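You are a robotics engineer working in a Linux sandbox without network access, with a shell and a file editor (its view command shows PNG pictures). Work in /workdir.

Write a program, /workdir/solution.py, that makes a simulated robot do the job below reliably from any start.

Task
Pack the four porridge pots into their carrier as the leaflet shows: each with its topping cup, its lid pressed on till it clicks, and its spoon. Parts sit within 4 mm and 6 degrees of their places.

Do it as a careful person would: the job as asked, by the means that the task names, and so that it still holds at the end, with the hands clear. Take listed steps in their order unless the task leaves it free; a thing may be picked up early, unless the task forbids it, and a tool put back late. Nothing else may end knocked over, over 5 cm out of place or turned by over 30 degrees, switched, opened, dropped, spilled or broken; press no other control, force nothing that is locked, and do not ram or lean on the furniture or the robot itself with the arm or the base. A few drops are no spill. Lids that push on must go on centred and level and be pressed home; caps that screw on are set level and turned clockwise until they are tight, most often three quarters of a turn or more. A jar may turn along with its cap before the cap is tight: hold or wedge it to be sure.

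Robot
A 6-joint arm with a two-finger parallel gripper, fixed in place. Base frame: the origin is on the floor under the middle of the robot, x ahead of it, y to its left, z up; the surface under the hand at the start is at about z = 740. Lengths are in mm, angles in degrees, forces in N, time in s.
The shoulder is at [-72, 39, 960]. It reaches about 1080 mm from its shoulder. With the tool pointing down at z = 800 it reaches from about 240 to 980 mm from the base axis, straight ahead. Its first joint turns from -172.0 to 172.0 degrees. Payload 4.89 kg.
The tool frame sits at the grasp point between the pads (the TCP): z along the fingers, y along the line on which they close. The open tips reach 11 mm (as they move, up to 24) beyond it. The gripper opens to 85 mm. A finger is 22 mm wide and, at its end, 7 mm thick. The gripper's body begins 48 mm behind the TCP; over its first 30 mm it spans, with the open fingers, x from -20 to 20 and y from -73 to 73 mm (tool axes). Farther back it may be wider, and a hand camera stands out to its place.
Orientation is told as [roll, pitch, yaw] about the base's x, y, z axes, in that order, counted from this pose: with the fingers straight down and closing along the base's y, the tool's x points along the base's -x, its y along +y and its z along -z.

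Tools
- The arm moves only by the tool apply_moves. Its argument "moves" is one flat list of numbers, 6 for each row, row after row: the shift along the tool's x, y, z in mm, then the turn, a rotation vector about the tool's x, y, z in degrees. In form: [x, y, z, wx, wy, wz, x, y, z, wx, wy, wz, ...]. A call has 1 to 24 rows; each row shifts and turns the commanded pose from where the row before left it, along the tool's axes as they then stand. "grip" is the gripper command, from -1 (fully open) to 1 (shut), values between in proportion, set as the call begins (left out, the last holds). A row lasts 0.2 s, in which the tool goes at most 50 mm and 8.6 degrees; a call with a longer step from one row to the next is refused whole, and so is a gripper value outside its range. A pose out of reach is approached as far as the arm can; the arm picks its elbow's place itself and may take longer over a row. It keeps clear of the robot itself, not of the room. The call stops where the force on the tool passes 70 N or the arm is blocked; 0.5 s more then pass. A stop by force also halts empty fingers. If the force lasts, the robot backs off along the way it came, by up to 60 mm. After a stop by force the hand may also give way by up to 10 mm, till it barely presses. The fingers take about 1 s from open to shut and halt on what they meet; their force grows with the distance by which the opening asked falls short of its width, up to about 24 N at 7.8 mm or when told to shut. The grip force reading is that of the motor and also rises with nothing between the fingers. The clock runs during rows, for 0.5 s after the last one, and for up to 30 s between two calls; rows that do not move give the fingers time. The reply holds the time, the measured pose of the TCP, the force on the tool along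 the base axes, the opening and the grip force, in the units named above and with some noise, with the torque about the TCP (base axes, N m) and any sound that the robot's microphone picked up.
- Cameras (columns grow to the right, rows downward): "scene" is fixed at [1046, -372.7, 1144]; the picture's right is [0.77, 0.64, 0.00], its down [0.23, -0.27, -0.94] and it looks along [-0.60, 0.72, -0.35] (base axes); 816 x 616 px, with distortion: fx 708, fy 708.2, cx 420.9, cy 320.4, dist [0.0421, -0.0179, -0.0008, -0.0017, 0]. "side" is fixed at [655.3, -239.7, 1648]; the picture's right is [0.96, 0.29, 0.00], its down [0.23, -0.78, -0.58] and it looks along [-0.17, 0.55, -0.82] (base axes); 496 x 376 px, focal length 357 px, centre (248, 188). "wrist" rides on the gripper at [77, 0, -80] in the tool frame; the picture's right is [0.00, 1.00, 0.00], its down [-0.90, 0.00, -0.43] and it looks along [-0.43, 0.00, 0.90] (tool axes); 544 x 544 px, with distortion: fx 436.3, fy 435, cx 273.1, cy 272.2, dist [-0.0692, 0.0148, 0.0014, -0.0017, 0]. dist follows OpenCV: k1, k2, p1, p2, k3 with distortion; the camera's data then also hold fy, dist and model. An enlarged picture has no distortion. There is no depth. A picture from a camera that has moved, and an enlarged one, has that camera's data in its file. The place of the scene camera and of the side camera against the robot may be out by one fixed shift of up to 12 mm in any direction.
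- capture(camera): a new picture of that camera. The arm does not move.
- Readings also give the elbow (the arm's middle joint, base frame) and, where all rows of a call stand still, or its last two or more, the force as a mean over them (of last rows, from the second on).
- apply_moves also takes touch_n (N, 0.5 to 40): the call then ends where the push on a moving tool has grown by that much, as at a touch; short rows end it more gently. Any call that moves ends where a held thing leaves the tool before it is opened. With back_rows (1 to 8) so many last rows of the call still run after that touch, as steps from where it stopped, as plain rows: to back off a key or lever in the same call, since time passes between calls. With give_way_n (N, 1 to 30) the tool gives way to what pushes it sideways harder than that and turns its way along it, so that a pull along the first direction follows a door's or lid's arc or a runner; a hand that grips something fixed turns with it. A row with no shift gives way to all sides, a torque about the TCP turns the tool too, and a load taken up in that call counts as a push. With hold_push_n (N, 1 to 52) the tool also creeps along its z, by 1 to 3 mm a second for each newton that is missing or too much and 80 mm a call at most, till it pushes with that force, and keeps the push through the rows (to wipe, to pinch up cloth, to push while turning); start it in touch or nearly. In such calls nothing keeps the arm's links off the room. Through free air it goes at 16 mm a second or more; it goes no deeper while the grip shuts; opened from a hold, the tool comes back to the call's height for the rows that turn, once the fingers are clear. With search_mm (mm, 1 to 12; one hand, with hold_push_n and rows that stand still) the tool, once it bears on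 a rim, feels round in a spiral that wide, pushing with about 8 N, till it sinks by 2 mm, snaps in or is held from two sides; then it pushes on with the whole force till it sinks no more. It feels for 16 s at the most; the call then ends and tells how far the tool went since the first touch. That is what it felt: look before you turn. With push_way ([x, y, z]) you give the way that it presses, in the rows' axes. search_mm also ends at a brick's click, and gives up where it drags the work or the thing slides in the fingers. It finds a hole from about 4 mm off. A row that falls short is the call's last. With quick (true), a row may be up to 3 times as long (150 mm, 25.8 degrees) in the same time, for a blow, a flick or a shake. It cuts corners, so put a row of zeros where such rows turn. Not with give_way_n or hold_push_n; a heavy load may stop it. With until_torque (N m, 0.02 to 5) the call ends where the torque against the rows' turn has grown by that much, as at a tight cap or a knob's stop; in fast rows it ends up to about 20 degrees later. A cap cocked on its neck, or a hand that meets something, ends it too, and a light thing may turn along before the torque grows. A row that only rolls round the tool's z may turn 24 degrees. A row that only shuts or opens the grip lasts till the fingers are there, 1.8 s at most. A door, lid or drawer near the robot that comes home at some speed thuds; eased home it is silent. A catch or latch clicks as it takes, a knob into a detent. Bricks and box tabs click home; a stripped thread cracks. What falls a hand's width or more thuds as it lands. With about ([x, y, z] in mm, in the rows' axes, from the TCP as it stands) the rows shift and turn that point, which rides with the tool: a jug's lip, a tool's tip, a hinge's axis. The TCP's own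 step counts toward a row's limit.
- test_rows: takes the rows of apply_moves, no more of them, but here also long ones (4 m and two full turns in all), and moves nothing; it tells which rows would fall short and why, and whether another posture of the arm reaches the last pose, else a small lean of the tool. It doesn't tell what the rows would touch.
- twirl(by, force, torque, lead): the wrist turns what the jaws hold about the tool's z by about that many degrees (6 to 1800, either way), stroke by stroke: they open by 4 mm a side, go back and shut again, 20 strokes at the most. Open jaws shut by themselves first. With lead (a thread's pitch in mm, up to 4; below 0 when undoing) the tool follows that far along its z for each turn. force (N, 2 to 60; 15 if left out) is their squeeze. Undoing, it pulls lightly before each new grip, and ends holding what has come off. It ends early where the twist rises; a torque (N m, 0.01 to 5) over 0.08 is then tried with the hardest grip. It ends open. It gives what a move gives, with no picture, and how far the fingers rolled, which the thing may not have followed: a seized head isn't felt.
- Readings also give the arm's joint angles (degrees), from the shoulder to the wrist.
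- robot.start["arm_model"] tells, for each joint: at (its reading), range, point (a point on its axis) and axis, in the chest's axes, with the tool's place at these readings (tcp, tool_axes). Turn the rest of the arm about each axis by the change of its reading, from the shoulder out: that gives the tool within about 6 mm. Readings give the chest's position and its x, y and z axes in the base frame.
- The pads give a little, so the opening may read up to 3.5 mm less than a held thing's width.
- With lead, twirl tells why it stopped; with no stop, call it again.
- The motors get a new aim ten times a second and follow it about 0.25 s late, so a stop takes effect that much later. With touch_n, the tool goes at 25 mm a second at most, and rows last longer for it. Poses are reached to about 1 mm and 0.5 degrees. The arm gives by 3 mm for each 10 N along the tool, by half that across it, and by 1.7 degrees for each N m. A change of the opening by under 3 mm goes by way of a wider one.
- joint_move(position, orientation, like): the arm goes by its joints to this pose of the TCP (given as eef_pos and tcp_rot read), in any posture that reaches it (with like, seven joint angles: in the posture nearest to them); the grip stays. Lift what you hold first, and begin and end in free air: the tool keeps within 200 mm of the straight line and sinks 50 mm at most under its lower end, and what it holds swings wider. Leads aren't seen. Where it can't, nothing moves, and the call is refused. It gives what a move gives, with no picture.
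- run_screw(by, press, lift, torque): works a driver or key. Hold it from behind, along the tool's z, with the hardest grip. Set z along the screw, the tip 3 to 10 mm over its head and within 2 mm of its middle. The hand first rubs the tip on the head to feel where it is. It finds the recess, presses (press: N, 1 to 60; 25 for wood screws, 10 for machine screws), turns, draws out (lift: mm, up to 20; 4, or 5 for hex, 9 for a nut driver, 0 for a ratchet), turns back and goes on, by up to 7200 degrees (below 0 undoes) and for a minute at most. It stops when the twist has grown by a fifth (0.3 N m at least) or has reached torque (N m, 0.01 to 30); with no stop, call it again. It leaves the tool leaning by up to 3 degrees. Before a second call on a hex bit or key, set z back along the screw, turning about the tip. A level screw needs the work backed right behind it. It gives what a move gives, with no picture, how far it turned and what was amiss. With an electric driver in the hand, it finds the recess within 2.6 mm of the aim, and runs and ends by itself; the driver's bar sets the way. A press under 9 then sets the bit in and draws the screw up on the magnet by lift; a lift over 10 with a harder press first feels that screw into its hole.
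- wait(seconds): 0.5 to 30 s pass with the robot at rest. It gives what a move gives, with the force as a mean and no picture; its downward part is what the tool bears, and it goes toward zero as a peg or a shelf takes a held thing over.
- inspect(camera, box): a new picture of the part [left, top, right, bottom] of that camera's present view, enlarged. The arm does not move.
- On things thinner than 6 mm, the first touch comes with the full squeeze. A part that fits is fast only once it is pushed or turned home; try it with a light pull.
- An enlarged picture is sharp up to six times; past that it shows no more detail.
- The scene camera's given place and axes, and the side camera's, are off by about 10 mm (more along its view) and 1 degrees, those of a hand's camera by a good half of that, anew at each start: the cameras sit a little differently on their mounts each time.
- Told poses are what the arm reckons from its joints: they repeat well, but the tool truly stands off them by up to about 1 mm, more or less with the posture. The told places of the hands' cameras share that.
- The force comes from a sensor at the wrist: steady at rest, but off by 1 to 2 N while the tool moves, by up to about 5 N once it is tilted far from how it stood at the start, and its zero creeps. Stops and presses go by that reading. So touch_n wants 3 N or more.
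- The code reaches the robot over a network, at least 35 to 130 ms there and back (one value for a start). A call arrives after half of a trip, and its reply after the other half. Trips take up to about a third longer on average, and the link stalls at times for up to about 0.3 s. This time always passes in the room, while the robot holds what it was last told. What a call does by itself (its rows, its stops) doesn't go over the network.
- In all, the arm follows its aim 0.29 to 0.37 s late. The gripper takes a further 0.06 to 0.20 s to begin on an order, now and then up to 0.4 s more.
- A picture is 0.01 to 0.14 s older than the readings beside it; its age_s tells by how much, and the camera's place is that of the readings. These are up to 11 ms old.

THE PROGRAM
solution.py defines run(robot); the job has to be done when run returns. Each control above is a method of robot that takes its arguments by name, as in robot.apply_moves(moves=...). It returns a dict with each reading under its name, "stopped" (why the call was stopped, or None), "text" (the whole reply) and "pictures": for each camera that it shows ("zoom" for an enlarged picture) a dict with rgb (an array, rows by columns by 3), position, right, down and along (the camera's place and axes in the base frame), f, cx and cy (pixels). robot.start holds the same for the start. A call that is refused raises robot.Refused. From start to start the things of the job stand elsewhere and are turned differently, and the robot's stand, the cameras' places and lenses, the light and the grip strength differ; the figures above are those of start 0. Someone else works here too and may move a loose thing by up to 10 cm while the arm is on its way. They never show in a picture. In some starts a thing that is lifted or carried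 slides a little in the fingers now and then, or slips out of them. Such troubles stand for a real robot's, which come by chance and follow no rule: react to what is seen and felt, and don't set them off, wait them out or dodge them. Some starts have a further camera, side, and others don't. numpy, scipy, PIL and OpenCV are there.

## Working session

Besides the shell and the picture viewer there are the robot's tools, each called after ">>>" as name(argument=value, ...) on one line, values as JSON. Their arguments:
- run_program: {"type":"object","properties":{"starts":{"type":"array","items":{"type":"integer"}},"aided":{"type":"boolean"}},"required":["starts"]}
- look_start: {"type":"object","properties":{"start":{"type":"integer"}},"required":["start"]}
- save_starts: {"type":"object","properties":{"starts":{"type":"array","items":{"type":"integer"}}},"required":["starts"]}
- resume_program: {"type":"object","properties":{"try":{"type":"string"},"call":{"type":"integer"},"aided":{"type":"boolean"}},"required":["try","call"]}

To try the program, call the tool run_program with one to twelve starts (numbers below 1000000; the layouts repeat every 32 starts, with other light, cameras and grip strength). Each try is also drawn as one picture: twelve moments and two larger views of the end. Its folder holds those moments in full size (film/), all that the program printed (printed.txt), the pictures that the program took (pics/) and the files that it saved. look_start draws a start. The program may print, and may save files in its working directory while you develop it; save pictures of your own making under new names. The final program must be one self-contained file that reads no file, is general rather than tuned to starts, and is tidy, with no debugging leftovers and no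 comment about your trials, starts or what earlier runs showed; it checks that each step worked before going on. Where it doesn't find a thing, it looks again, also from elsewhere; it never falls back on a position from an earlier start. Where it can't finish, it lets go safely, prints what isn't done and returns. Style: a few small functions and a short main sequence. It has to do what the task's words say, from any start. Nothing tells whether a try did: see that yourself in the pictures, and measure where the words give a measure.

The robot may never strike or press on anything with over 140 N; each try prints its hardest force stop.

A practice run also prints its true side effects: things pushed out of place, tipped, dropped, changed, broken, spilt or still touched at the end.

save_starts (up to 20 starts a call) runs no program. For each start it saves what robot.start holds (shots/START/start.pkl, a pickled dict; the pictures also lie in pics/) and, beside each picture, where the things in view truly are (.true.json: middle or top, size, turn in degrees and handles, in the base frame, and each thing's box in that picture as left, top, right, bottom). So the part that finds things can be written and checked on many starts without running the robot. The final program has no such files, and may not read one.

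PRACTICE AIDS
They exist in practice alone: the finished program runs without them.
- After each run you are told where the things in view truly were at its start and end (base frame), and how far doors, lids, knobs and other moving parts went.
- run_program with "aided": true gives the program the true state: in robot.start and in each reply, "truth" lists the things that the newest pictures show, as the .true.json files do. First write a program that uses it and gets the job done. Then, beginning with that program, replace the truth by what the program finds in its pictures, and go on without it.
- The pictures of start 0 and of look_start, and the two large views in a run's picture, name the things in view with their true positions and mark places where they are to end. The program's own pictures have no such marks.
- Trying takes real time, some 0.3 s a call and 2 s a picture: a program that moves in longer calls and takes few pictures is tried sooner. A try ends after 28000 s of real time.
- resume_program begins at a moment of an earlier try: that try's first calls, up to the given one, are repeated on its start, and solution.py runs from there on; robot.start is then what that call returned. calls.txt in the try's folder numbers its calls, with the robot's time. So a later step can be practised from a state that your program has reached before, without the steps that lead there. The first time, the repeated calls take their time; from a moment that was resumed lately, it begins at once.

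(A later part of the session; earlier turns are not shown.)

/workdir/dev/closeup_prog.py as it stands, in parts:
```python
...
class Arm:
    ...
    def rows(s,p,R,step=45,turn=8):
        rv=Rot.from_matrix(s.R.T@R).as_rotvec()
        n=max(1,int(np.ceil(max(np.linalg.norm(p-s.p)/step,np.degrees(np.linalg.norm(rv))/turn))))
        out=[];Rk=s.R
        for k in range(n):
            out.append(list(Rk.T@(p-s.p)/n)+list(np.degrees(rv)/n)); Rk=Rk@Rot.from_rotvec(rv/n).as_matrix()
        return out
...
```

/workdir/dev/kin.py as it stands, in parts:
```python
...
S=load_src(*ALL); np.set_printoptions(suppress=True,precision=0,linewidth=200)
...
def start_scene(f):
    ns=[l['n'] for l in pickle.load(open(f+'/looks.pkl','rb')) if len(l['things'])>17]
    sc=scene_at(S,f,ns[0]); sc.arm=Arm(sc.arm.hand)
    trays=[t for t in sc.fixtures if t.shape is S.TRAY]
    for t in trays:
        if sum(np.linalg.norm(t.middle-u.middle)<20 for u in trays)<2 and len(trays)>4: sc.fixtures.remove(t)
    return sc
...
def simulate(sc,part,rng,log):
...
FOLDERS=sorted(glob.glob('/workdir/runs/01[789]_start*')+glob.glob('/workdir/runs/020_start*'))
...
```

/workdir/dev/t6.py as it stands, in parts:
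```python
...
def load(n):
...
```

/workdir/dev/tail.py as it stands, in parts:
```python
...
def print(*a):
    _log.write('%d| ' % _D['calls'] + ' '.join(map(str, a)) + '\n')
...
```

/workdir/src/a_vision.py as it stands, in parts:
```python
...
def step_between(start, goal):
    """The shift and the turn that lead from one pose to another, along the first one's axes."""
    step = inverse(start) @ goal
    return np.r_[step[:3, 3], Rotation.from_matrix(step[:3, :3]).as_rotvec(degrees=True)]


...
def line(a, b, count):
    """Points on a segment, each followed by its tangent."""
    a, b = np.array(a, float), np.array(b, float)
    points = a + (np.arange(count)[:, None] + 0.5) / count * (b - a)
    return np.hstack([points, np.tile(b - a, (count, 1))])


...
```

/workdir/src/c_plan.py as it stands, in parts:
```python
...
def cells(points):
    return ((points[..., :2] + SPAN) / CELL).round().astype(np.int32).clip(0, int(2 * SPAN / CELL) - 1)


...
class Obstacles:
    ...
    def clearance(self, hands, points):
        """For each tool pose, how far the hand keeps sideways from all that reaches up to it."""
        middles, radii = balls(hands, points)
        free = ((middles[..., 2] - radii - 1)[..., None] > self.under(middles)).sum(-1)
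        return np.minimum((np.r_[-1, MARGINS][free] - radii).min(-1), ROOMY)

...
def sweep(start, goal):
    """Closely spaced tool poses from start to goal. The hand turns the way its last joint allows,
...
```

```bash
cd /workdir; cat dev/tail.py; echo ------; cat dev/kin.py; echo ------; cat dev/t5.py; echo ------; cat dev/t22.py; echo -----; cat dev/data.py; echo; cat dev/sum.sh dev/story.sh; cat dev/resume.py
```

```text
# ================= dev tail =================
import sys, pickle, time, traceback, os
np.set_printoptions(suppress=True, precision=1, linewidth=200)
_log = open('log.txt', 'w', buffering=1)
_D = dict(job=None, view=None, n=0, calls=0, truth=[], quiet=0, pics=[])
def print(*a):
    _log.write('%d| ' % _D['calls'] + ' '.join(map(str, a)) + '\n')
def _flush():
    v, job = _D['view'], _D['job']
    if v is None: return
    _D['view'] = None
    im = cv2.resize(v.rgb[..., ::-1].copy(), None, fx=1.5, fy=1.5, interpolation=cv2.INTER_CUBIC)
    for t in job.others():
        if t.shape is HOLDER or not v.sees(t.hull).any() or (t.middle - v.eye) @ v.pose[:3, 2] < 20: continue
        P, N, pol = contour(t, v, job.others(t))
        if len(P):
            for (u, w), p in zip(v.project(apply(t.pose, P)), pol):
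                cv2.circle(im, (int((u + .5) * 24 - 8), int((w + .5) * 24 - 8)), 13, (255, 0, 255) if p else (255, 255, 0), -1, cv2.LINE_AA, 4)
    cv2.imwrite('o%03d.jpg' % v.n, im, [1, 80])
_KNOWN = {'time_s','eef_pos','tcp_rot','ft_force','torque','width','gripper_force','joint angles','elbow','chest position','chest axes',"joints allow a turn about the tool's z of",'mean force'}
class _Robot:
    def __init__(s, r): s.r = r; s.start = r.start; s.Refused = r.Refused
    def __getattr__(s, name):
        def call(**kw):
            if name != 'capture': _flush()
            r = getattr(s.r, name)(**kw); _D['calls'] += 1
            if 'truth' in r: _D['truth'] = r['truth']
            if name != 'capture':
                extra = [l[:130] for l in r['text'].split('\n') if l.split(':')[0] not in _KNOWN and 'as much as was asked' not in l and not l.startswith('truth')]
                if extra or 'touch_n' in kw or 'hold_push_n' in kw or len(kw.get('moves', ())) == 6:
                    print('   mv', {k: round(v, 2) for k, v in kw.items() if k != 'moves' and not isinstance(v, list)}, r['eef_pos'], 'F', r['ft_force'], 'w', r['width'], *extra)
            return r
        return call
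def _true(t):
    c = [u for u in _D['truth'] if u['name'].split()[-1] == t.shape.name]
    if not c: return ''
    u = min(c, key=lambda u: np.linalg.norm(t.middle - u['centre']))
    return 'ERR %s tilt %.0f/%d' % (t.middle - u['centre'], t.tilt, u['tilt'])
_look = Arm.look
def _l(s):
    _flush(); v = _look(s); v.n = _D['calls']; _D['view'] = v
    _D['pics'].append(dict(n=v.n, hand=v.hand, opening=v.opening, error=s.lens.error, tint=s.lens.tint, told=v.told, truth=_D['truth'],
                           load=str(s.load), by=sys._getframe(1).f_code.co_name, things=[(str(t), t.pose) for t in _D['job'].others()]))
    return v
Arm.look = _l
_fit = fit
def fit(thing, views, *a, **k):
    b = thing.at(thing.pose); q = _fit(thing, views, *a, **k)
    if not _D['quiet']: print('   fit', thing, len(views), '%.2f' % q, 'by', thing.middle - b.middle, '%.1f' % Rotation.from_matrix((inverse(b.pose) @ thing.pose)[:3, :3]).magnitude().__mul__(57.3), _true(thing))
    return q
def _quiet(f):
    def g(*a, **k):
        _D['quiet'] += 1
        try: return f(*a, **k)
        finally: _D['quiet'] -= 1
    return g
find_part, find_marked = _quiet(find_part), _quiet(find_marked)
def _wrap(name, show, owner=None):
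    f = getattr(owner, name) if owner else globals()[name]
    def g(s, *a, **k):
        t0 = time.process_time(); r = f(s, *a, **k)
        print(name, *[x for x in a if isinstance(x, Thing)], show(s, a, r), 'cpu %.1f' % (time.process_time() - t0)); return r
    if owner: setattr(owner, name, g)
    else: globals()[name] = g
def _plan(s, a, r):
    if r is None: return 'NO STEP'
    g, spin, place = r; h1, h2 = a[0].pose @ spin @ g.tool, place.pose @ g.tool
    return 'z %.0f lean %.0f w %.0f slant %.0f/%.0f roll %.0f/%.0f stretch %.0f/%.0f to %s tilt %.0f' % (apply(g.tool, Z * 24)[2], angle(g.tool[:3, 2], -Z), g.width, angle(h1[:3, 2], -Z), angle(h2[:3, 2], -Z), posture(h1)[1], posture(h2)[1], posture(h1)[2], posture(h2)[2], place.host and place.host.shape.name, a[0].at(place.pose).tilt)
_wrap('plan', _plan)
_wrap('spot', lambda s, a, r: r and '%s tilt %.0f %s' % (a[0].middle, a[0].tilt, _true(a[0])), Scene)
_wrap('lower', lambda s, a, r: '%s off %s' % (r, (inverse(a[0].pose) @ s.load.pose)[:3, 3]))
_wrap('check_seat', lambda s, a, r: '%s off %s tilt %.1f' % (s.in_seat(a[0]), a[0].middle - a[0].at(s.seat(a[0]).pose).middle, a[0].tilt), Scene)
_wrap('examine', lambda s, a, r: '%.1f' % r, Scene)
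_wrap('best_drag', lambda s, a, r: r and 'slant %.0f at %s way %s' % (angle(r[0][:3, 2], -Z), apply(inverse(s.pose) @ r[0], Z * 24), r[1]))
_wrap('press_home', lambda s, a, r: '')
_wrap('search_carrier', lambda s, a, r: s.carrier.middle, Scene)
_wrap('survey', lambda s, a, r: 'lens %s fixtures %s' % (s.arm.lens.error[:3, 3], ' '.join(f.shape.name[0] for f in s.fixtures)), Scene)
_init = Scene.__init__
def _i(s, arm): _D['job'] = s; _init(s, arm)
Scene.__init__ = _i
_sb = Setback.__init__
def _s(s, *a): _sb(s, *a); print('SETBACK', *a)
Setback.__init__ = _s
_follow = Arm.follow; _dropped = set()
def _f(s, poses, **o):
    if s.load and sys._getframe(1).f_code.co_name == 'travel' and str(s.load) not in _dropped and any(k in str(s.load) for k in _DROP):
        _dropped.add(str(s.load)); rng = np.random.default_rng(int(abs(s.hand[:3, 3].sum()) * 100))
        pts = np.array([p[:3, 3] for p in poses]); d = np.r_[0, np.cumsum(np.linalg.norm(np.diff(pts, axis=0), axis=1))]
        k = max(1, int(np.searchsorted(d, d[-1] * rng.uniform(*_SPAN))) - 2); load = s.load
        _follow(s, poses[:k]); s.load = None
        if _TILT: s.glide(shift(Z * 25) @ s.hand @ turn(Y * _TILT)); 
        else: _follow(s, poses[k:k + 3] or poses[-1:], grip=1 - 2 * (s.opening + 12) / 85)
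        if _TILT: s.open_to(s.opening + 12)
        print('INJECT', load, (s.hand @ s.grip)[:3, 3]); s.glide(shift(Z * 50) @ s.hand); s.open_to(0); s.load = load; s.check_load()
    return _follow(s, poses, **o)
Arm.follow = _f
_run = run
def run(robot):
    t0 = time.process_time()
    try: _run(_Robot(robot))
    except Exception: print('CRASH', traceback.format_exc())
    _flush(); job = _D['job']
    print('END packed', len(job.packed), 'cpu %.0f' % (time.process_time() - t0))
    g = np.clip((job.ground.astype(int) - 700) * 2, 0, 255).astype(np.uint8); cv2.imwrite('ground.png', g[::-2, ::2])
    pickle.dump(_D['pics'], open('looks.pkl', 'wb'))
------
"""kinematic test of the planner with random drops: kin.py kind count seed"""
from data import *
import time,collections,os
cv2.setNumThreads(1)
S=load_src(*ALL); np.set_printoptions(suppress=True,precision=0,linewidth=200)
Z=S.Z
class Arm:
    def __init__(s,hand): s.hand=hand; s.load=None; s.opening=85
    def follow(s,poses,grip=None):
        s.hand=poses[-1]
        if grip is not None: s.opening=(1-grip)*85/2
    hand_for=S.Arm.hand_for
def start_scene(f):
    ns=[l['n'] for l in pickle.load(open(f+'/looks.pkl','rb')) if len(l['things'])>17]
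    sc=scene_at(S,f,ns[0]); sc.arm=Arm(sc.arm.hand)
    trays=[t for t in sc.fixtures if t.shape is S.TRAY]
    for t in trays:
        if sum(np.linalg.norm(t.middle-u.middle)<20 for u in trays)<2 and len(trays)>4: sc.fixtures.remove(t)
    return sc
def rest(part,H,rng,n=400):
    """quasi-static settling on the height map"""
    def lift(R):
        P=(part.shape.hull-part.shape.centre)@R.T+c; k=S.cells(P); return (H[k[:,1],k[:,0]]-P[:,2]).max()
    c=part.middle*[1,1,0]; R=part.pose[:3,:3]; z=lift(R)
    for i in range(n):
        R2=S.turn(np.r_[rng.normal(0,4 if i<n*.6 else 1,2),0])[:3,:3]@R; z2=lift(R2)
        if z2<z-1e-3: R,z=R2,z2
    p=np.eye(4); p[:3,:3]=R; p[:3,3]=c+Z*z-R@part.shape.centre; part.pose=p
def simulate(sc,part,rng,log):
    arm=sc.arm
    for step in range(8):
        step=S.plan(sc,part)
        if step is None:
            ob=S.Obstacles(sc.ground,sc.others(part)); d=S.best_drag(part,ob,arm.hand) if part.shape is S.SPOON else None
            if d is None: raise S.Setback("can't be reached")
            sc.travel(d[0]@S.shift(Z*-80),1); log.append('drag%d'%np.linalg.norm(d[1])); part.pose=S.shift(d[1])@part.pose; rest(part,ob.layers[...,0],rng); continue
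        g,spin,place=step; part.pose=part.pose@spin; h=part.pose@g.tool
        log.append('lean%d>%s/%d'%(S.angle(g.tool[:3,2],-Z),place.host and place.host.shape.name,part.at(place.pose).tilt))
        try: sc.travel(h@S.shift(Z*-S.APPROACH),g.opening)
        except S.Setback: log.append('noway'); continue
        arm.hand=S.shift(Z*35)@h; arm.load,arm.grip,arm.opening=part,S.inverse(g.tool),g.width; part.pose=arm.hand@arm.grip
        try: sc.travel(arm.hand_for(place.pose,place.depth+place.headroom))
        except S.Setback: raise S.Setback('no way to place')
        part.pose=place.pose; arm.load=None; arm.hand=place.pose@g.tool@S.shift(Z*-S.APPROACH); arm.opening=g.width+9
        if place.host is sc.seat(part).host: return
        if place.host is None: rest(part,S.Obstacles(sc.ground,sc.others(part)).layers[...,0],rng)
    raise S.Setback('loop')
def advance(sc,part):
    for p in sc.parts[:sc.parts.index(part)]: p.pose=sc.seat(p).pose; sc.packed.append(p)
def top_view(sc,part,k=0.8):
    im=np.full((int(500*k),int(500*k),3),90,np.uint8); c=part.middle
    for t in sorted(sc.others(),key=lambda t:t.hull[:,2].max()+1000*(t is part)):
        P=(((t.hull-c)[:,:2]*[1,-1]+250)*k).astype(np.int32); v=int(min(255,120+(t.hull[:,2].max()-740)*1.2))
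        cv2.fillConvexPoly(im,cv2.convexHull(P),(0,0,255) if t is part else (v,v,v))
    return im
def case(kind,seed,F):
    rng=np.random.default_rng(seed); f=F[rng.integers(len(F))]; sc=start_scene(f)
    part=getattr(sc,kind+'s')[rng.integers(4)]; advance(sc,part)
    H=S.Obstacles(sc.ground,sc.others(part)).layers[...,0]; a,b=part.middle,sc.seat(part).pose[:3,3]
    while True:
        c=a+(b-a)*rng.uniform(.1,1)+np.r_[rng.normal(0,55,2),0]
        tilt=rng.choice({'pot':[0,90,90,90,180],'cup':[0,0,70,180],'lid':[0,0,90,180],'spoon':[90]}[kind])
        R=S.turn(Z*rng.uniform(0,360))@S.turn(S.Y*tilt)@S.turn(Z*rng.choice([90,-90]))
        part.pose=S.shift(c)@R@S.shift(-part.shape.centre); k=S.cells(part.hull)
        if H[k[:,1],k[:,0]].max()<775 and np.hypot(*c[:2])>400: break
    rest(part,H,rng); sc.arm.hand=S.looking_at(part.middle,S.heading(part.middle-S.BASE),330); sc.arm.opening=85
    return f,sc,part,rng
FOLDERS=sorted(glob.glob('/workdir/runs/01[789]_start*')+glob.glob('/workdir/runs/020_start*'))
if __name__=='__main__':
    kind,count,seed=sys.argv[1],int(sys.argv[2]),int(sys.argv[3]); res=collections.Counter(); tiles=[]; t0=time.time()
    for s in range(seed,seed+count):
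        f,sc,part,rng=case(kind,s,FOLDERS); log=[]; head='%d %s %s tilt %d'%(s,f[-7:],part.middle,part.tilt); im=top_view(sc,part)
        try: simulate(sc,part,rng,log); res['ok%d'%len(log)]+=1
        except S.Setback as e:
            e=str(e)[-16:]; res[e]+=1; print(head,e,*log); cv2.putText(im,head,(2,14),0,.45,(0,255,255)); tiles.append(im)
    print(kind,dict(res),'%.0fs'%(time.time()-t0))
    if tiles:
        tiles=tiles[:12]
        while len(tiles)%4: tiles.append(tiles[0]*0)
        cv2.imwrite('../view/%s.png'%kind,np.vstack([np.hstack(tiles[i:i+4]) for i in range(0,len(tiles),4)]))
------
from data import *
import time
S=load_src('a_vision','b_find'); np.set_printoptions(suppress=True,precision=1,linewidth=200)
def run(n,show=False):
    st,T,V=survey(S,f'/workdir/runs/009_start{n}/data.pkl'); t0=time.time()
    c=S.Thing(S.CARRIER); q=S.calibrate(c,V); t=[t for t in T if 'carrier' in t['name']][0]
    L=S.Thing(S.LEAFLET,None,S.find_marked(S.LEAFLET,S.LEAFLET.marks,[d[0] for d in S.DAYS],V))
    out='%d cal %.2f %s leaflet %s %.1fs '%(n,q,c.middle[:2]-t['centre'][:2],L.pose is not None and '%.2f'%S.fit(L,V,S.LEVEL,(2,)),time.time()-t0)
    known=[c]+([L] if L.pose is not None else [])
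    parts=[S.Thing(S.POT,d[0]) for d in S.DAYS]+[S.Thing(S.PLAIN_CUP if d[1] in('banana','chocolate') else S.CUP,d[1]) for d in S.DAYS]+[S.Thing(k,d[0]) for k in (S.LID,S.SPOON) for d in S.DAYS]
    for p in parts:
        p.pose=S.find_part(p,V,known)
        if p.pose is None: out+=f'[{p} NONE] '; continue
        q=S.fit(p.at(p.pose),S.best_views(p.middle,V),S.LOOSE,(2,),known); known.append(p)
        if str(p)=='blue lid': continue
        t=min([t for t in T if p.shape.name==t['name'].split()[-1]],key=lambda t:np.linalg.norm(p.middle-t['centre']))
        e=np.linalg.norm(p.middle-t['centre']); dt=S.angle(p.pose[:3,2],S.Z)-t['tilt']
        if p.shape is S.SPOON: dt=(S.heading(p.pose[:3,0])-t['yaw']+180)%360-180
        if e>3 or abs(dt)>5 or q<.52: out+='[%s %.2f %.1f %.0f] '%(p,q,e,dt)
    tr=S.find_trays(parts[12:],V,known); out+=' trays '+' '.join('%.2f'%S.fit(t,V,S.LEVEL,(3,),known) for t in tr if t.shape is S.TRAY)+' '; known+=tr
    if show: cv2.imwrite('/workdir/view/a.png',mont([draw(S,V[k],known) for k in show],2,900))
    return out+'%.0fs'%(time.time()-t0)
if __name__=='__main__':
    if len(sys.argv)>1: print(run(int(sys.argv[1]),[int(k) for k in sys.argv[2:]]))
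    else:
        from multiprocessing import Pool
        for o in Pool(2).imap(run,STARTS): print(o)
------
"""replay the searches of a run: t22.py folder..."""
from data import *
import re,time,os
S=load_src(*ALL); np.set_printoptions(suppress=True,precision=1,linewidth=200)
def searches(folder):
    ns,get=replay(S,folder); looks=pickle.load(open(folder+'/looks.pkl','rb'))
    for m in re.finditer(r'(\d+)\| spot (\w+ \w+)',open(folder+'/log.txt').read()):
        n=int(m[1])
        if n<ns[0]+45 and ns[0]<10 or n>int(os.environ.get("N",999)): continue
        V=[get(k) for k in ns if n-6<k<=n]
        if V: yield n,m[2],V
if __name__=='__main__':
  for folder in sys.argv[1:]:
    last=None
    for n,name,V in searches(folder):
        T=[t for t in things_of(S,V[-1]) if str(t)!=name]; p=thing_named(S,name); t0=time.time()
        c=[u for u in V[-1].truth if u['name'].split()[-1]==p.shape.name]
        key=(name,str([u["centre"] for u in c]),np.round(V[0].eye/60).tolist())
        if key==last: continue
        last=key; p.pose=S.find_part(p,V,T)
        if p.pose is None: print(n,name,'NONE'); continue
        q=S.fit(p.at(p.pose),V,S.freedom(p),(2,),T)
        u=min(c,key=lambda u:np.linalg.norm(p.middle-u['centre']))
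        print(n,name,'%.2f'%q,p.middle-u['centre'],'tilt %.1f/%d'%(p.tilt,u['tilt']),'%.0fs'%(time.time()-t0))
-----
import pickle,glob,sys,numpy as np,cv2
sys.path.insert(0,'/workdir/dev')
from mont import mont
def load_src(*names):
    import types
    m=types.ModuleType('sol'); sys.modules['sol']=m
    exec(compile('\n'.join(open(f'/workdir/src/{n}.py').read() for n in names),'sol','exec'),m.__dict__); return m
def hand_of(S,r):
    p=S.shift(r['eef_pos']); p[:3,:3]=S.Rotation.from_euler('xyz',r['tcp_rot'],degrees=True).as_matrix()@np.diag([-1.,1,-1]); return p
def survey(S,f):
    st,out=pickle.load(open(f,'rb'))
    lens=S.Lens(S.white_balance([o['pic']['rgb'] for o in out]))
    T=list(st['truth'])
    for o in out:
        for t in o['truth']:
            if not any(u['name']==t['name'] and np.linalg.norm(np.array(u['centre'])-t['centre'])<5 for u in T): T.append(t)
    return st,T,[S.View(o['pic'],lens,hand_of(S,o['move']),o['move']['width']) for o in out]
def draw(S,view,things,k=2,box=None):
    im=cv2.resize(view.rgb[...,::-1].copy(),None,fx=k,fy=k,interpolation=cv2.INTER_CUBIC)
    im[cv2.resize(view.free,None,fx=k,fy=k)<.5]//=2
    for t in things:
        if t.pose is None: continue
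        P,N,pol=S.contour(t,view,[o for o in things if o is not t and o.pose is not None])
        if not len(P): continue
        for (u,v),p in zip(view.project(S.apply(t.pose,P)),pol):
            cv2.circle(im,(int((u+.5)*k*16-8),int((v+.5)*k*16-8)),14,(255,0,255) if p else (255,255,0),-1,cv2.LINE_AA,4)
    return im
def calibrated(S,n):
    st,T,V=survey(S,f'/workdir/runs/009_start{n}/data.pkl'); t=[t for t in T if 'carrier' in t['name']][0]
    c=S.Thing(S.CARRIER,None,S.shift([*t['centre'][:2],740])@S.turn(S.Z*t['yaw']))
    S.fit(c,V[-2:],[20,20,.01,.01,.01,5],(24,16,12,8,6,4),calibrate=True)
    S.fit(c,V,[20,20,.01,.01,.01,5],(6,4,3,2,2),calibrate=True)
    return st,T,V,c
STARTS=(32,33,34,37,39,40,41,42,43,44,47,48)
def replay(S,folder):
    """views of a dev run, each with .n (call), .truth, .things"""
    import json,os
    looks=pickle.load(open(f'{folder}/looks.pkl','rb'))
    files=[f for f in sorted(glob.glob(f'{folder}/pics/*_wrist.png'),key=lambda f:int(os.path.basename(f).split('_')[0]))][1:]
    lens=S.Lens(looks[-1]['tint']); lens.error=looks[-1]['error']
    def get(n):
        k=[l['n'] for l in looks].index(n); l=looks[k]
        pic=json.load(open(files[k][:-3]+'json')); pic['rgb']=cv2.imread(files[k])[...,::-1].copy()
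        v=S.View(pic,lens,l['hand'],l['opening']); v.n=n; v.truth=l['truth']; v.things=l['things']; return v
    return [l['n'] for l in looks],get
def thing_named(S,name,pose=None):
    c,s=name.split(); sh=getattr(S,s.upper())
    if c in('banana','chocolate'): sh=S.PLAIN_CUP
    return S.Thing(sh,None if c=='None' else c,pose)
def things_of(S,v): return [thing_named(S,n,p) for n,p in v.things]
class FakeArm:
    def __init__(s,hand): s.hand=hand; s.load=None; s.opening=85
def scene_at(S,folder,n):
    """the Scene of a dev run as it was at the last look at or before call n"""
    looks=pickle.load(open(f'{folder}/looks.pkl','rb')); l=[l for l in looks if l['n']<=n][-1]
    sc=S.Scene(FakeArm(l['hand']))
    g=cv2.imread(f'{folder}/ground.png',0)[::-1]; g=np.repeat(np.repeat(g,2,0),2,1)
    sc.ground=np.where(g>200,3000,740).astype(np.int16)
    names={str(p):p for p in sc.parts}
    for name,pose in l['things']:
        if name in names: names[name].pose=pose
        elif name=='None carrier': sc.carrier.pose=pose
        else: sc.fixtures.append(thing_named(S,name,pose))
    sc.named=names; sc.packed=[p for p in sc.parts if p.pose is not None and sc.in_seat(p)]
    return sc
ALL=('a_vision','b_find','c_plan','d_run')
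def lowerings(folder,kind):
    """(call, part name) of the looks just before a part was lowered"""
    import re
    L=open(folder+'/log.txt').read().split('\n'); out=[]
    for i,l in enumerate(L):
        m=re.match(r'(\d+)\|    fit (\w+ %s) 1 '%kind,l)
        if m and 'fit None carrier' in L[i+1] and 'fit None' not in L[i-1] and "'touch_n': 5" in L[i-1]: out.append((int(m[1]),m[2]))
    return out

#!/bin/sh
for d in /workdir/runs/$1_start*; do echo "== $(basename $d)"; grep -E "SETBACK|END|CRASH|Error|INJECT|stopped|short|leaves|left the|to None|to holder|press_home" $d/log.txt | cut -c1-${2:-150} | sed 's/ SETBACK//' | head -${3:-14}; done
#!/bin/sh
# story.sh RUN [lines]: what happened from the first setback on
for d in /workdir/runs/$1*; do echo "== $(basename $d)"; awk '/SETBACK|INJECT|CRASH/{on=1} /check_seat.*True/{if(on)print; on=0} /END/{print; next} on' $d/log.txt | grep -E "SETBACK|END|CRASH|Error|INJECT|plan |spot |check_seat|best_drag|lower False|press_home" | grep -v "slipped out" | sed -E 's/ cpu [0-9.]+$//; s/ roll.*stretch/ st/; s/SETBACK the/!!/; s/ +/ /g' | cut -c1-120 | head -${2:-45}; done

# ---- resume harness
def _restore(s):
    folder, n = _RESUME
    looks = pickle.load(open(f'/workdir/runs/{folder}/looks.pkl', 'rb')); l = [l for l in looks if l['n'] <= n][-1]
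    s.arm.lens.tint, s.arm.lens.error = l['tint'], l['error']; _D['calls'] = n
    g = cv2.imread(f'/workdir/runs/{folder}/ground.png', 0)[::-1]; g = np.repeat(np.repeat(g, 2, 0), 2, 1)
    s.ground = np.where(g > 200, 3000, 740).astype(np.int16); names = {str(p): p for p in s.parts}; s.named = names
    for k in [k for k in looks if k['n'] <= n and len(k['things']) > 17]:
        for name, pose in k['things']:
            if name in names: names[name].pose = pose
    for name, pose in l['things']:
        if name == 'None carrier': s.carrier.pose = pose
        elif name not in names: s.fixtures.append(Thing(globals()[name.split()[1].upper()], None, pose))
    s.packed = [p for p in s.parts if p.pose is not None and s.in_seat(p)]
    for p in s.parts:
        if p not in s.packed and (p.pose is None or p.tilt > 30 or str(p) in _LOOK): s.search(p)
    if '_experiment' in globals(): _experiment(s); raise Setback('experiment over')
Scene.survey = _restore
def _ai(s, robot): s.robot, s.reply, s.heard, s.lens, s.load, s.grip = robot, robot.start, '', Lens(np.ones(3)), None, None
Arm.__init__ = _ai
```

```bash
cd /workdir; ls runs | tail -30; diff src_v2/c_plan.py src/c_plan.py | head -220
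```

```text
014_start3
014_start5
014_start7
014_start8
014_start9
015_start3
016_start5
017_start1
017_start2
017_start7
017_start9
018_start0
018_start10
018_start11
018_start12
018_start13
018_start14
018_start3
018_start4
018_start6
018_start8
019_start12
019_start14
019_start17
020_start18
020_start19
021_start18
022_start18
023_start21
023_start22
8a9
> BOWS = [0 * X] + [apply(turn(Z * yaw), X * size) for size, yaw in product((50, 110, 190), range(0, 360, 45))]
46a48,53
> def balls(hands, points):
>     """The middles and radii of balls that fill the hand and the wrist, for each tool pose."""
>     middles = points[:, :3] @ hands[:, :3, :3].transpose(0, 2, 1) + hands[:, None, :3, 3]
>     return np.concatenate([middles, posture(hands)[3]], 1), np.r_[points[:, 3], [60] * 4]
> 
> 
80c87
<         heights = ground.copy()
---
>         self.things, heights = things, ground.copy()
92c99
<     def under(self, points):
---
>     def under(self, points, layer=slice(None)):
94c101
<         return self.layers[row, column]
---
>         return self.layers[row, column, layer]
96,100c103,111
<     def clearance(self, hands, points, gap=1.0):
<         """For each tool pose, how far the points and the wrist keep sideways from all that they don't clear by the gap."""
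<         placed = np.concatenate([points[:, :3] @ hands[:, :3, :3].transpose(0, 2, 1) + hands[:, None, :3, 3], posture(hands)[3]], 1)
<         radii = np.r_[points[:, 3], [60] * 4]
<         free = ((placed[..., 2] - radii - gap)[..., None] > self.under(placed)).sum(-1)
---
>     def astray(self, points):
>         """How far the points lie outside the area between the things, beyond which the table may end."""
>         area = cv2.convexHull(np.array([thing.middle[:2] for thing in self.things if thing.shape is not LEAFLET], np.float32))
>         return np.array([max(-cv2.pointPolygonTest(area, tuple(point[:2]), True), 0) for point in points])
> 
>     def clearance(self, hands, points):
>         """For each tool pose, how far the hand keeps sideways from all that reaches up to it."""
>         middles, radii = balls(hands, points)
>         free = ((middles[..., 2] - radii - 1)[..., None] > self.under(middles)).sum(-1)
102a114,118
>     def headroom(self, hands, points, room):
>         """For each tool pose, how far the hand could sink before it came level with anything within this room."""
>         middles, radii = balls(hands, points)
>         return (middles[..., 2] - radii - self.under(middles, np.searchsorted(MARGINS, radii + room))).min(-1)
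> 
104,105c120,121
< def sweep(start, goal, bow=0.0):
<     """Tool poses on the way to the goal, bowed toward the base. The hand turns the way its last joint allows,
---
> def sweep(start, goal):
>     """Closely spaced tool poses from start to goal. The hand turns the way its last joint allows,
112,136c128,159
<     a, b = split(start), split(goal)
<     inward = unit((BASE - (a + b)[:3] / 2) * (1, 1, 0)) * bow
<     count = int(max((np.linalg.norm(b[:3] - a[:3]) + 4 * bow) / 20, np.linalg.norm(b[3:] - a[3:]) / 3.5)) + 1
<     steps = [(a + t * (b - a), 4 * t * (1 - t)) for t in np.linspace(0, 1, count + 1)]
<     return np.array([shift(s[:3] + inward * bulge) @ turn(Z * s[6]) @ turn(s[3:6]) @ DOWN for s, bulge in steps])
< 
< 
< def route(start, goal, obstacles, points):
<     """The lowest roomy way: up, across and down, as a list of tool poses; None if there is no free one."""
<     best, most = None, 1
<     for rise, bow in sorted(product((0, 25, 50, 80, 120, 170, 240), (0, 80, 180)), key=sum):
<         level = min(start[2, 3], goal[2, 3]) + rise
<         across = sweep(*(shift(Z * max(level - end[2, 3], 0)) @ end for end in (start, goal)), bow)
<         room = obstacles.clearance(across, points, 18).min() if reachable(across[1:], 812).all() else -1
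<         if room > most:
<             best, most = across, room
<         if room >= ROOMY:
<             break
<     return None if best is None else [*sweep(start, best[0])[2::2], best[0], *best[::2], best[-1], *sweep(best[-1], goal)[::2], goal]
< 
< 
< def among(things, points):
<     """Which of the points lie in the area between the things, and so surely on the table."""
<     area = cv2.convexHull(np.array([thing.middle[:2] for thing in things if thing.shape is not LEAFLET], np.float32))
<     return np.array([cv2.pointPolygonTest(area, tuple(point[:2]), True) > -20 for point in points])
---
>     return np.array([shift(s[:3]) @ turn(Z * s[6]) @ turn(s[3:6]) @ DOWN for s in np.linspace(split(start), split(goal), 120)])
> 
> 
> def thinned(poses):
>     """Of closely spaced poses, as few as keep each step within a row's length."""
>     kept = [poses[0]]
>     for before, pose in zip(poses, poses[1:]):
>         step = step_between(kept[-1], pose)
>         if np.linalg.norm(step[:3]) > 40 or np.linalg.norm(step[3:]) > 7.5:
>             kept.append(before)
>     return [*kept[1:], poses[-1]]
> 
> 
> def route(start, goal, obstacles, points, load=None):
>     """A short, roomy way as a list of tool poses; None if there is no free one. A load, given by its
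>     points in the tool frame, is carried as low as things allow and kept away from the table's edge."""
>     straight, best, least = sweep(start, goal), None, np.inf
>     bulge = 1 - np.linspace(-1, 1, len(straight)) ** 2
>     lowest = straight[:, 2, 3] if load is None else TABLE + 22 - (straight[:, 2, :3] @ load.T).min(1)
>     for room, bow in product((ROOMY, 8, 2), BOWS):
>         hands = straight.copy()
>         hands[:, :3, 3] += np.outer(bulge, bow)
>         heights = np.maximum(hands[:, 2, 3] - obstacles.headroom(hands, points, room) + 18, lowest)
>         heights[[0, -1]] = np.maximum(heights[[0, -1]], (start[2, 3], goal[2, 3]))
>         gone = np.linalg.norm(np.diff(hands[:, :2, 3], axis=0, prepend=hands[:1, :2, 3]), axis=1).cumsum()
>         hands[:, 2, 3] = (heights - np.maximum(abs(gone[:, None] - gone) - 20, 0)).max(1)
>         way = np.vstack([start[:3, 3], hands[:, :3, 3], goal[:3, 3]])
>         hazard = 0 if load is None else ((way[:, 2] - lowest.mean()) / 35) ** 2 + (obstacles.astray(way) / 15) ** 2
>         cost = (np.linalg.norm(np.gradient(way, axis=0), axis=1) * (1 + hazard)).sum() * (ROOMY / room) ** 0.5 + 20 * (ROOMY - room)
>         if cost < least and reachable(hands[3:], 812).all():
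>             best, least = hands, cost
>     return None if best is None else [*thinned(sweep(start, best[0])), *thinned(best), *thinned(sweep(best[-1], goal))]
139c162
< def parking_spots(obstacles, things, near):
---
> def parking_spots(obstacles, near):
142c165
<     spots = spots[among(things, spots)]
---
>     spots = spots[obstacles.astray(spots) < 10]
238c261
< def best_drag(spoon, things, obstacles, current):
---
> def best_drag(spoon, obstacles, current):
248c271
<     ways = ways[(obstacles.under(swept)[..., 0] < swept[..., 2] + 3).all((1, 2)) & among(things, spoon.middle + ways)]
---
>     ways = ways[(obstacles.under(swept)[..., 0] < swept[..., 2] + 3).all((1, 2)) & (obstacles.astray(spoon.middle + ways) <= obstacles.astray([spoon.middle]) + 20)]
```

```bash
cd /workdir/dev; cat > t23.py <<'E'
"""routes of a clean pack, offline: t23.py folder"""
from kin import *
import kin
def run(f,draw=False):
    sc=start_scene(f); rng=np.random.default_rng(0); R=[]; _route=S.route
    def route(start,goal,ob,points,load=None):
        t0=time.process_time(); poses=_route(start,goal,ob,points,load); dt=time.process_time()-t0
        if poses is None: print('NO ROUTE',start[:3,3],goal[:3,3]); return None
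        P=np.array([start]+poses); rows=np.array([S.step_between(a,b) for a,b in zip(P,P[1:])])
        dense=np.concatenate([S.sweep(a,b)[::15] for a,b in zip(P,P[1:])])
        cl=ob.clearance(dense,points).min()
        low=None if load is None else (dense[:,2,:3]@load.T).min(1)+dense[:,2,3]
        R.append(dict(P=P,dt=dt,n=len(poses),step=np.linalg.norm(rows[:,:3],axis=1).max(),turn=np.linalg.norm(rows[:,3:],axis=1).max(),cl=cl,low=low,name=str(sc.arm.load),ob=ob,
            length=np.linalg.norm(rows[:,:3],axis=1).sum(),direct=np.linalg.norm(P[-1,:3,3]-P[0,:3,3])))
        return poses
    S.route=route
    for p in sc.parts:
        log=[]
        try: simulate(sc,p,rng,log); sc.packed.append(p)
        except S.Setback as e: print(p,e,log)
    S.route=_route
    print(f[-11:],'routes',len(R),'rows',sum(r['n'] for r in R),'cpu %.1f max %.1f'%(sum(r['dt'] for r in R),max(r['dt'] for r in R)),'step %.0f turn %.1f'%(max(r['step'] for r in R),max(r['turn'] for r in R)),'clear',np.array(sorted(r['cl'] for r in R)[:6]))
    if draw:
        tiles=[]
        for r in [r for r in R if r['low'] is not None]:
            print('  ',r['name'],'n',r['n'],'len %.0f/%.0f'%(r['length'],r['direct']),'low mean %.0f max %.0f'%(r['low'].mean(),r['low'].max()),'cl',r['cl'])
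            H=r['ob'].layers[...,0]; im=cv2.cvtColor(np.clip((H.astype(int)-720)*2,0,255).astype(np.uint8),cv2.COLOR_GRAY2BGR)
            for a,b in zip(r['P'],r['P'][1:]): cv2.line(im,tuple(map(int,S.cells(a[:3,3]))),tuple(map(int,S.cells(b[:3,3]))),(0,0,255),2)
            c=S.cells(np.mean([t.middle for t in r['ob'].things],0)); tiles.append(im[c[1]-230:c[1]+230,c[0]-230:c[0]+230][::-1])
        tiles=tiles[:16]; cv2.imwrite('../view/a.png',cv2.resize(np.vstack([np.hstack(tiles[i:i+4]) for i in range(0,16,4)]),None,fx=.75,fy=.75,interpolation=cv2.INTER_AREA))
if len(sys.argv)>1: run('/workdir/runs/'+sys.argv[1],True)
else:
    for f in FOLDERS: run(f)
E
python3 t23.py 019_start12
```

```text
019_start12 routes 34 rows 426 cpu 6.7 max 0.3 step 40 turn 7.5 clear [14. 14. 14. 14. 14. 14.]
   red pot n 12 len 375/355 low mean 780 max 798 cl 14.0
   yellow pot n 11 len 347/329 low mean 781 max 798 cl 14.0
   green pot n 16 len 491/469 low mean 775 max 799 cl 14.0
   green pot n 8 len 197/194 low mean 790 max 798 cl 14.0
   blue pot n 17 len 537/520 low mean 778 max 798 cl 14.0
   hazelnut cup n 8 len 215/192 low mean 827 max 863 cl 14.0
   chocolate cup n 15 len 455/415 low mean 802 max 863 cl 14.0
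   raspberry cup n 19 len 623/517 low mean 801 max 863 cl 14.0
   banana cup n 14 len 428/397 low mean 819 max 863 cl 14.0
   red lid n 11 len 365/337 low mean 845 max 874 cl 14.0
   yellow lid n 8 len 216/172 low mean 839 max 874 cl 14.0
   green lid n 14 len 449/399 low mean 853 max 877 cl 14.0
   blue lid n 11 len 338/310 low mean 820 max 874 cl 14.0
   red spoon n 17 len 400/368 low mean 787 max 838 cl 14.0
   yellow spoon n 16 len 441/408 low mean 786 max 838 cl 14.0
   green spoon n 16 len 340/276 low mean 832 max 868 cl 14.0
   blue spoon n 15 len 448/360 low mean 817 max 868 cl 14.0
```

View /workdir/view/a.png

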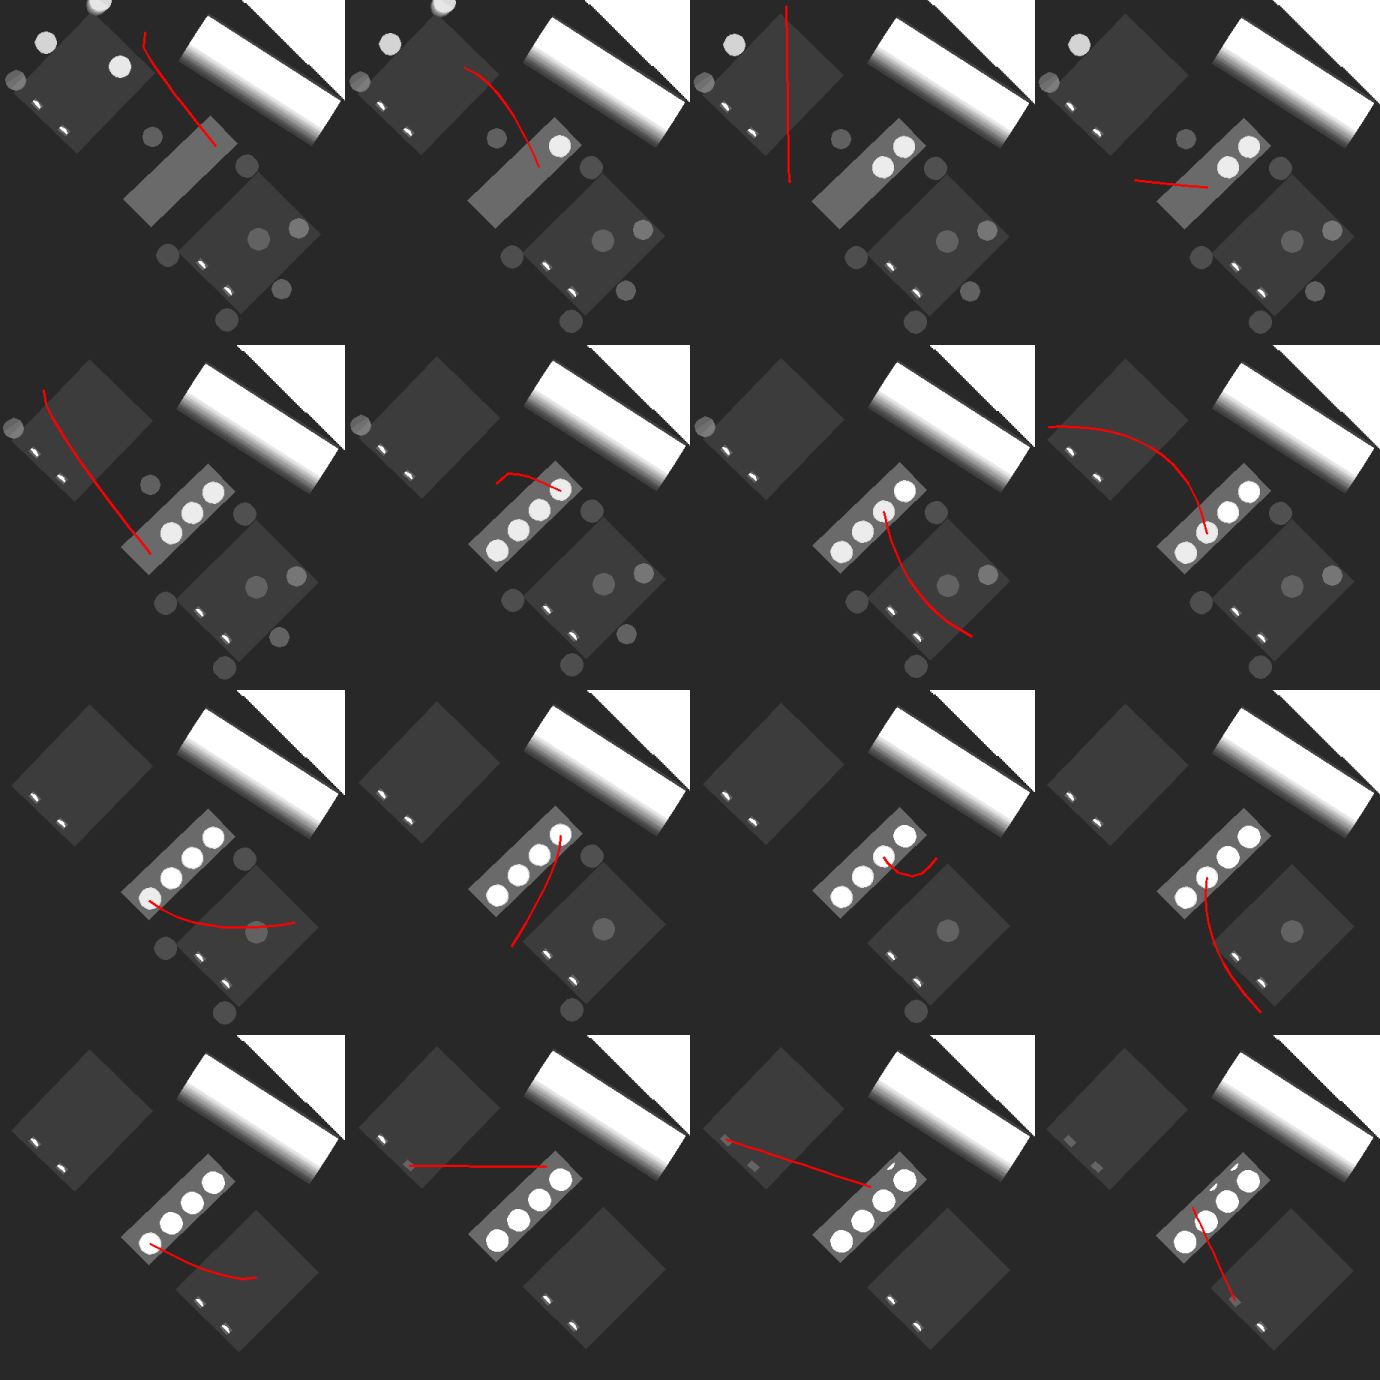

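```bash
cd /workdir/dev; timeout 560 python3 t23.py 2>&1 | tail -30
```

```text
/017_start1 routes 32 rows 425 cpu 6.5 max 0.3 step 40 turn 7.5 clear [14. 14. 14. 14. 14. 14.]
/017_start2 routes 36 rows 490 cpu 6.8 max 0.3 step 40 turn 7.5 clear [ 8. 14. 14. 14. 14. 14.]
/017_start7 routes 34 rows 465 cpu 6.6 max 0.3 step 40 turn 7.4 clear [ 8. 14. 14. 14. 14. 14.]
/017_start9 routes 34 rows 499 cpu 6.6 max 0.3 step 40 turn 7.5 clear [14. 14. 14. 14. 14. 14.]
/018_start0 routes 32 rows 411 cpu 6.2 max 0.3 step 40 turn 7.5 clear [14. 14. 14. 14. 14. 14.]
018_start10 routes 32 rows 408 cpu 6.1 max 0.3 step 40 turn 7.5 clear [14. 14. 14. 14. 14. 14.]
018_start11 routes 34 rows 427 cpu 7.4 max 0.3 step 40 turn 7.5 clear [14. 14. 14. 14. 14. 14.]
018_start12 routes 34 rows 426 cpu 7.2 max 0.3 step 40 turn 7.5 clear [14. 14. 14. 14. 14. 14.]
018_start13 routes 34 rows 420 cpu 8.7 max 0.4 step 40 turn 7.5 clear [14. 14. 14. 14. 14. 14.]
018_start14 routes 32 rows 510 cpu 8.5 max 0.4 step 40 turn 7.4 clear [ 6. 14. 14. 14. 14. 14.]
/018_start3 routes 32 rows 341 cpu 8.4 max 0.4 step 40 turn 7.4 clear [14. 14. 14. 14. 14. 14.]
/018_start4 routes 32 rows 372 cpu 8.2 max 0.4 step 40 turn 7.3 clear [ 8. 14. 14. 14. 14. 14.]
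/018_start6 routes 32 rows 380 cpu 7.9 max 0.4 step 40 turn 7.1 clear [14. 14. 14. 14. 14. 14.]
/018_start8 routes 32 rows 388 cpu 8.1 max 0.4 step 40 turn 7.5 clear [ 6. 14. 14. 14. 14. 14.]
019_start12 routes 34 rows 426 cpu 8.8 max 0.4 step 40 turn 7.5 clear [14. 14. 14. 14. 14. 14.]
019_start14 routes 32 rows 510 cpu 8.6 max 0.4 step 40 turn 7.4 clear [14. 14. 14. 14. 14. 14.]
019_start17 routes 32 rows 404 cpu 8.1 max 0.4 step 40 turn 7.4 clear [ 4. 14. 14. 14. 14. 14.]
020_start18 routes 32 rows 381 cpu 8.2 max 0.4 step 40 turn 7.4 clear [ 8. 14. 14. 14. 14. 14.]
020_start19 routes 32 rows 384 cpu 8.1 max 0.4 step 40 turn 7.4 clear [ 8.  8. 14. 14. 14. 14.]
```

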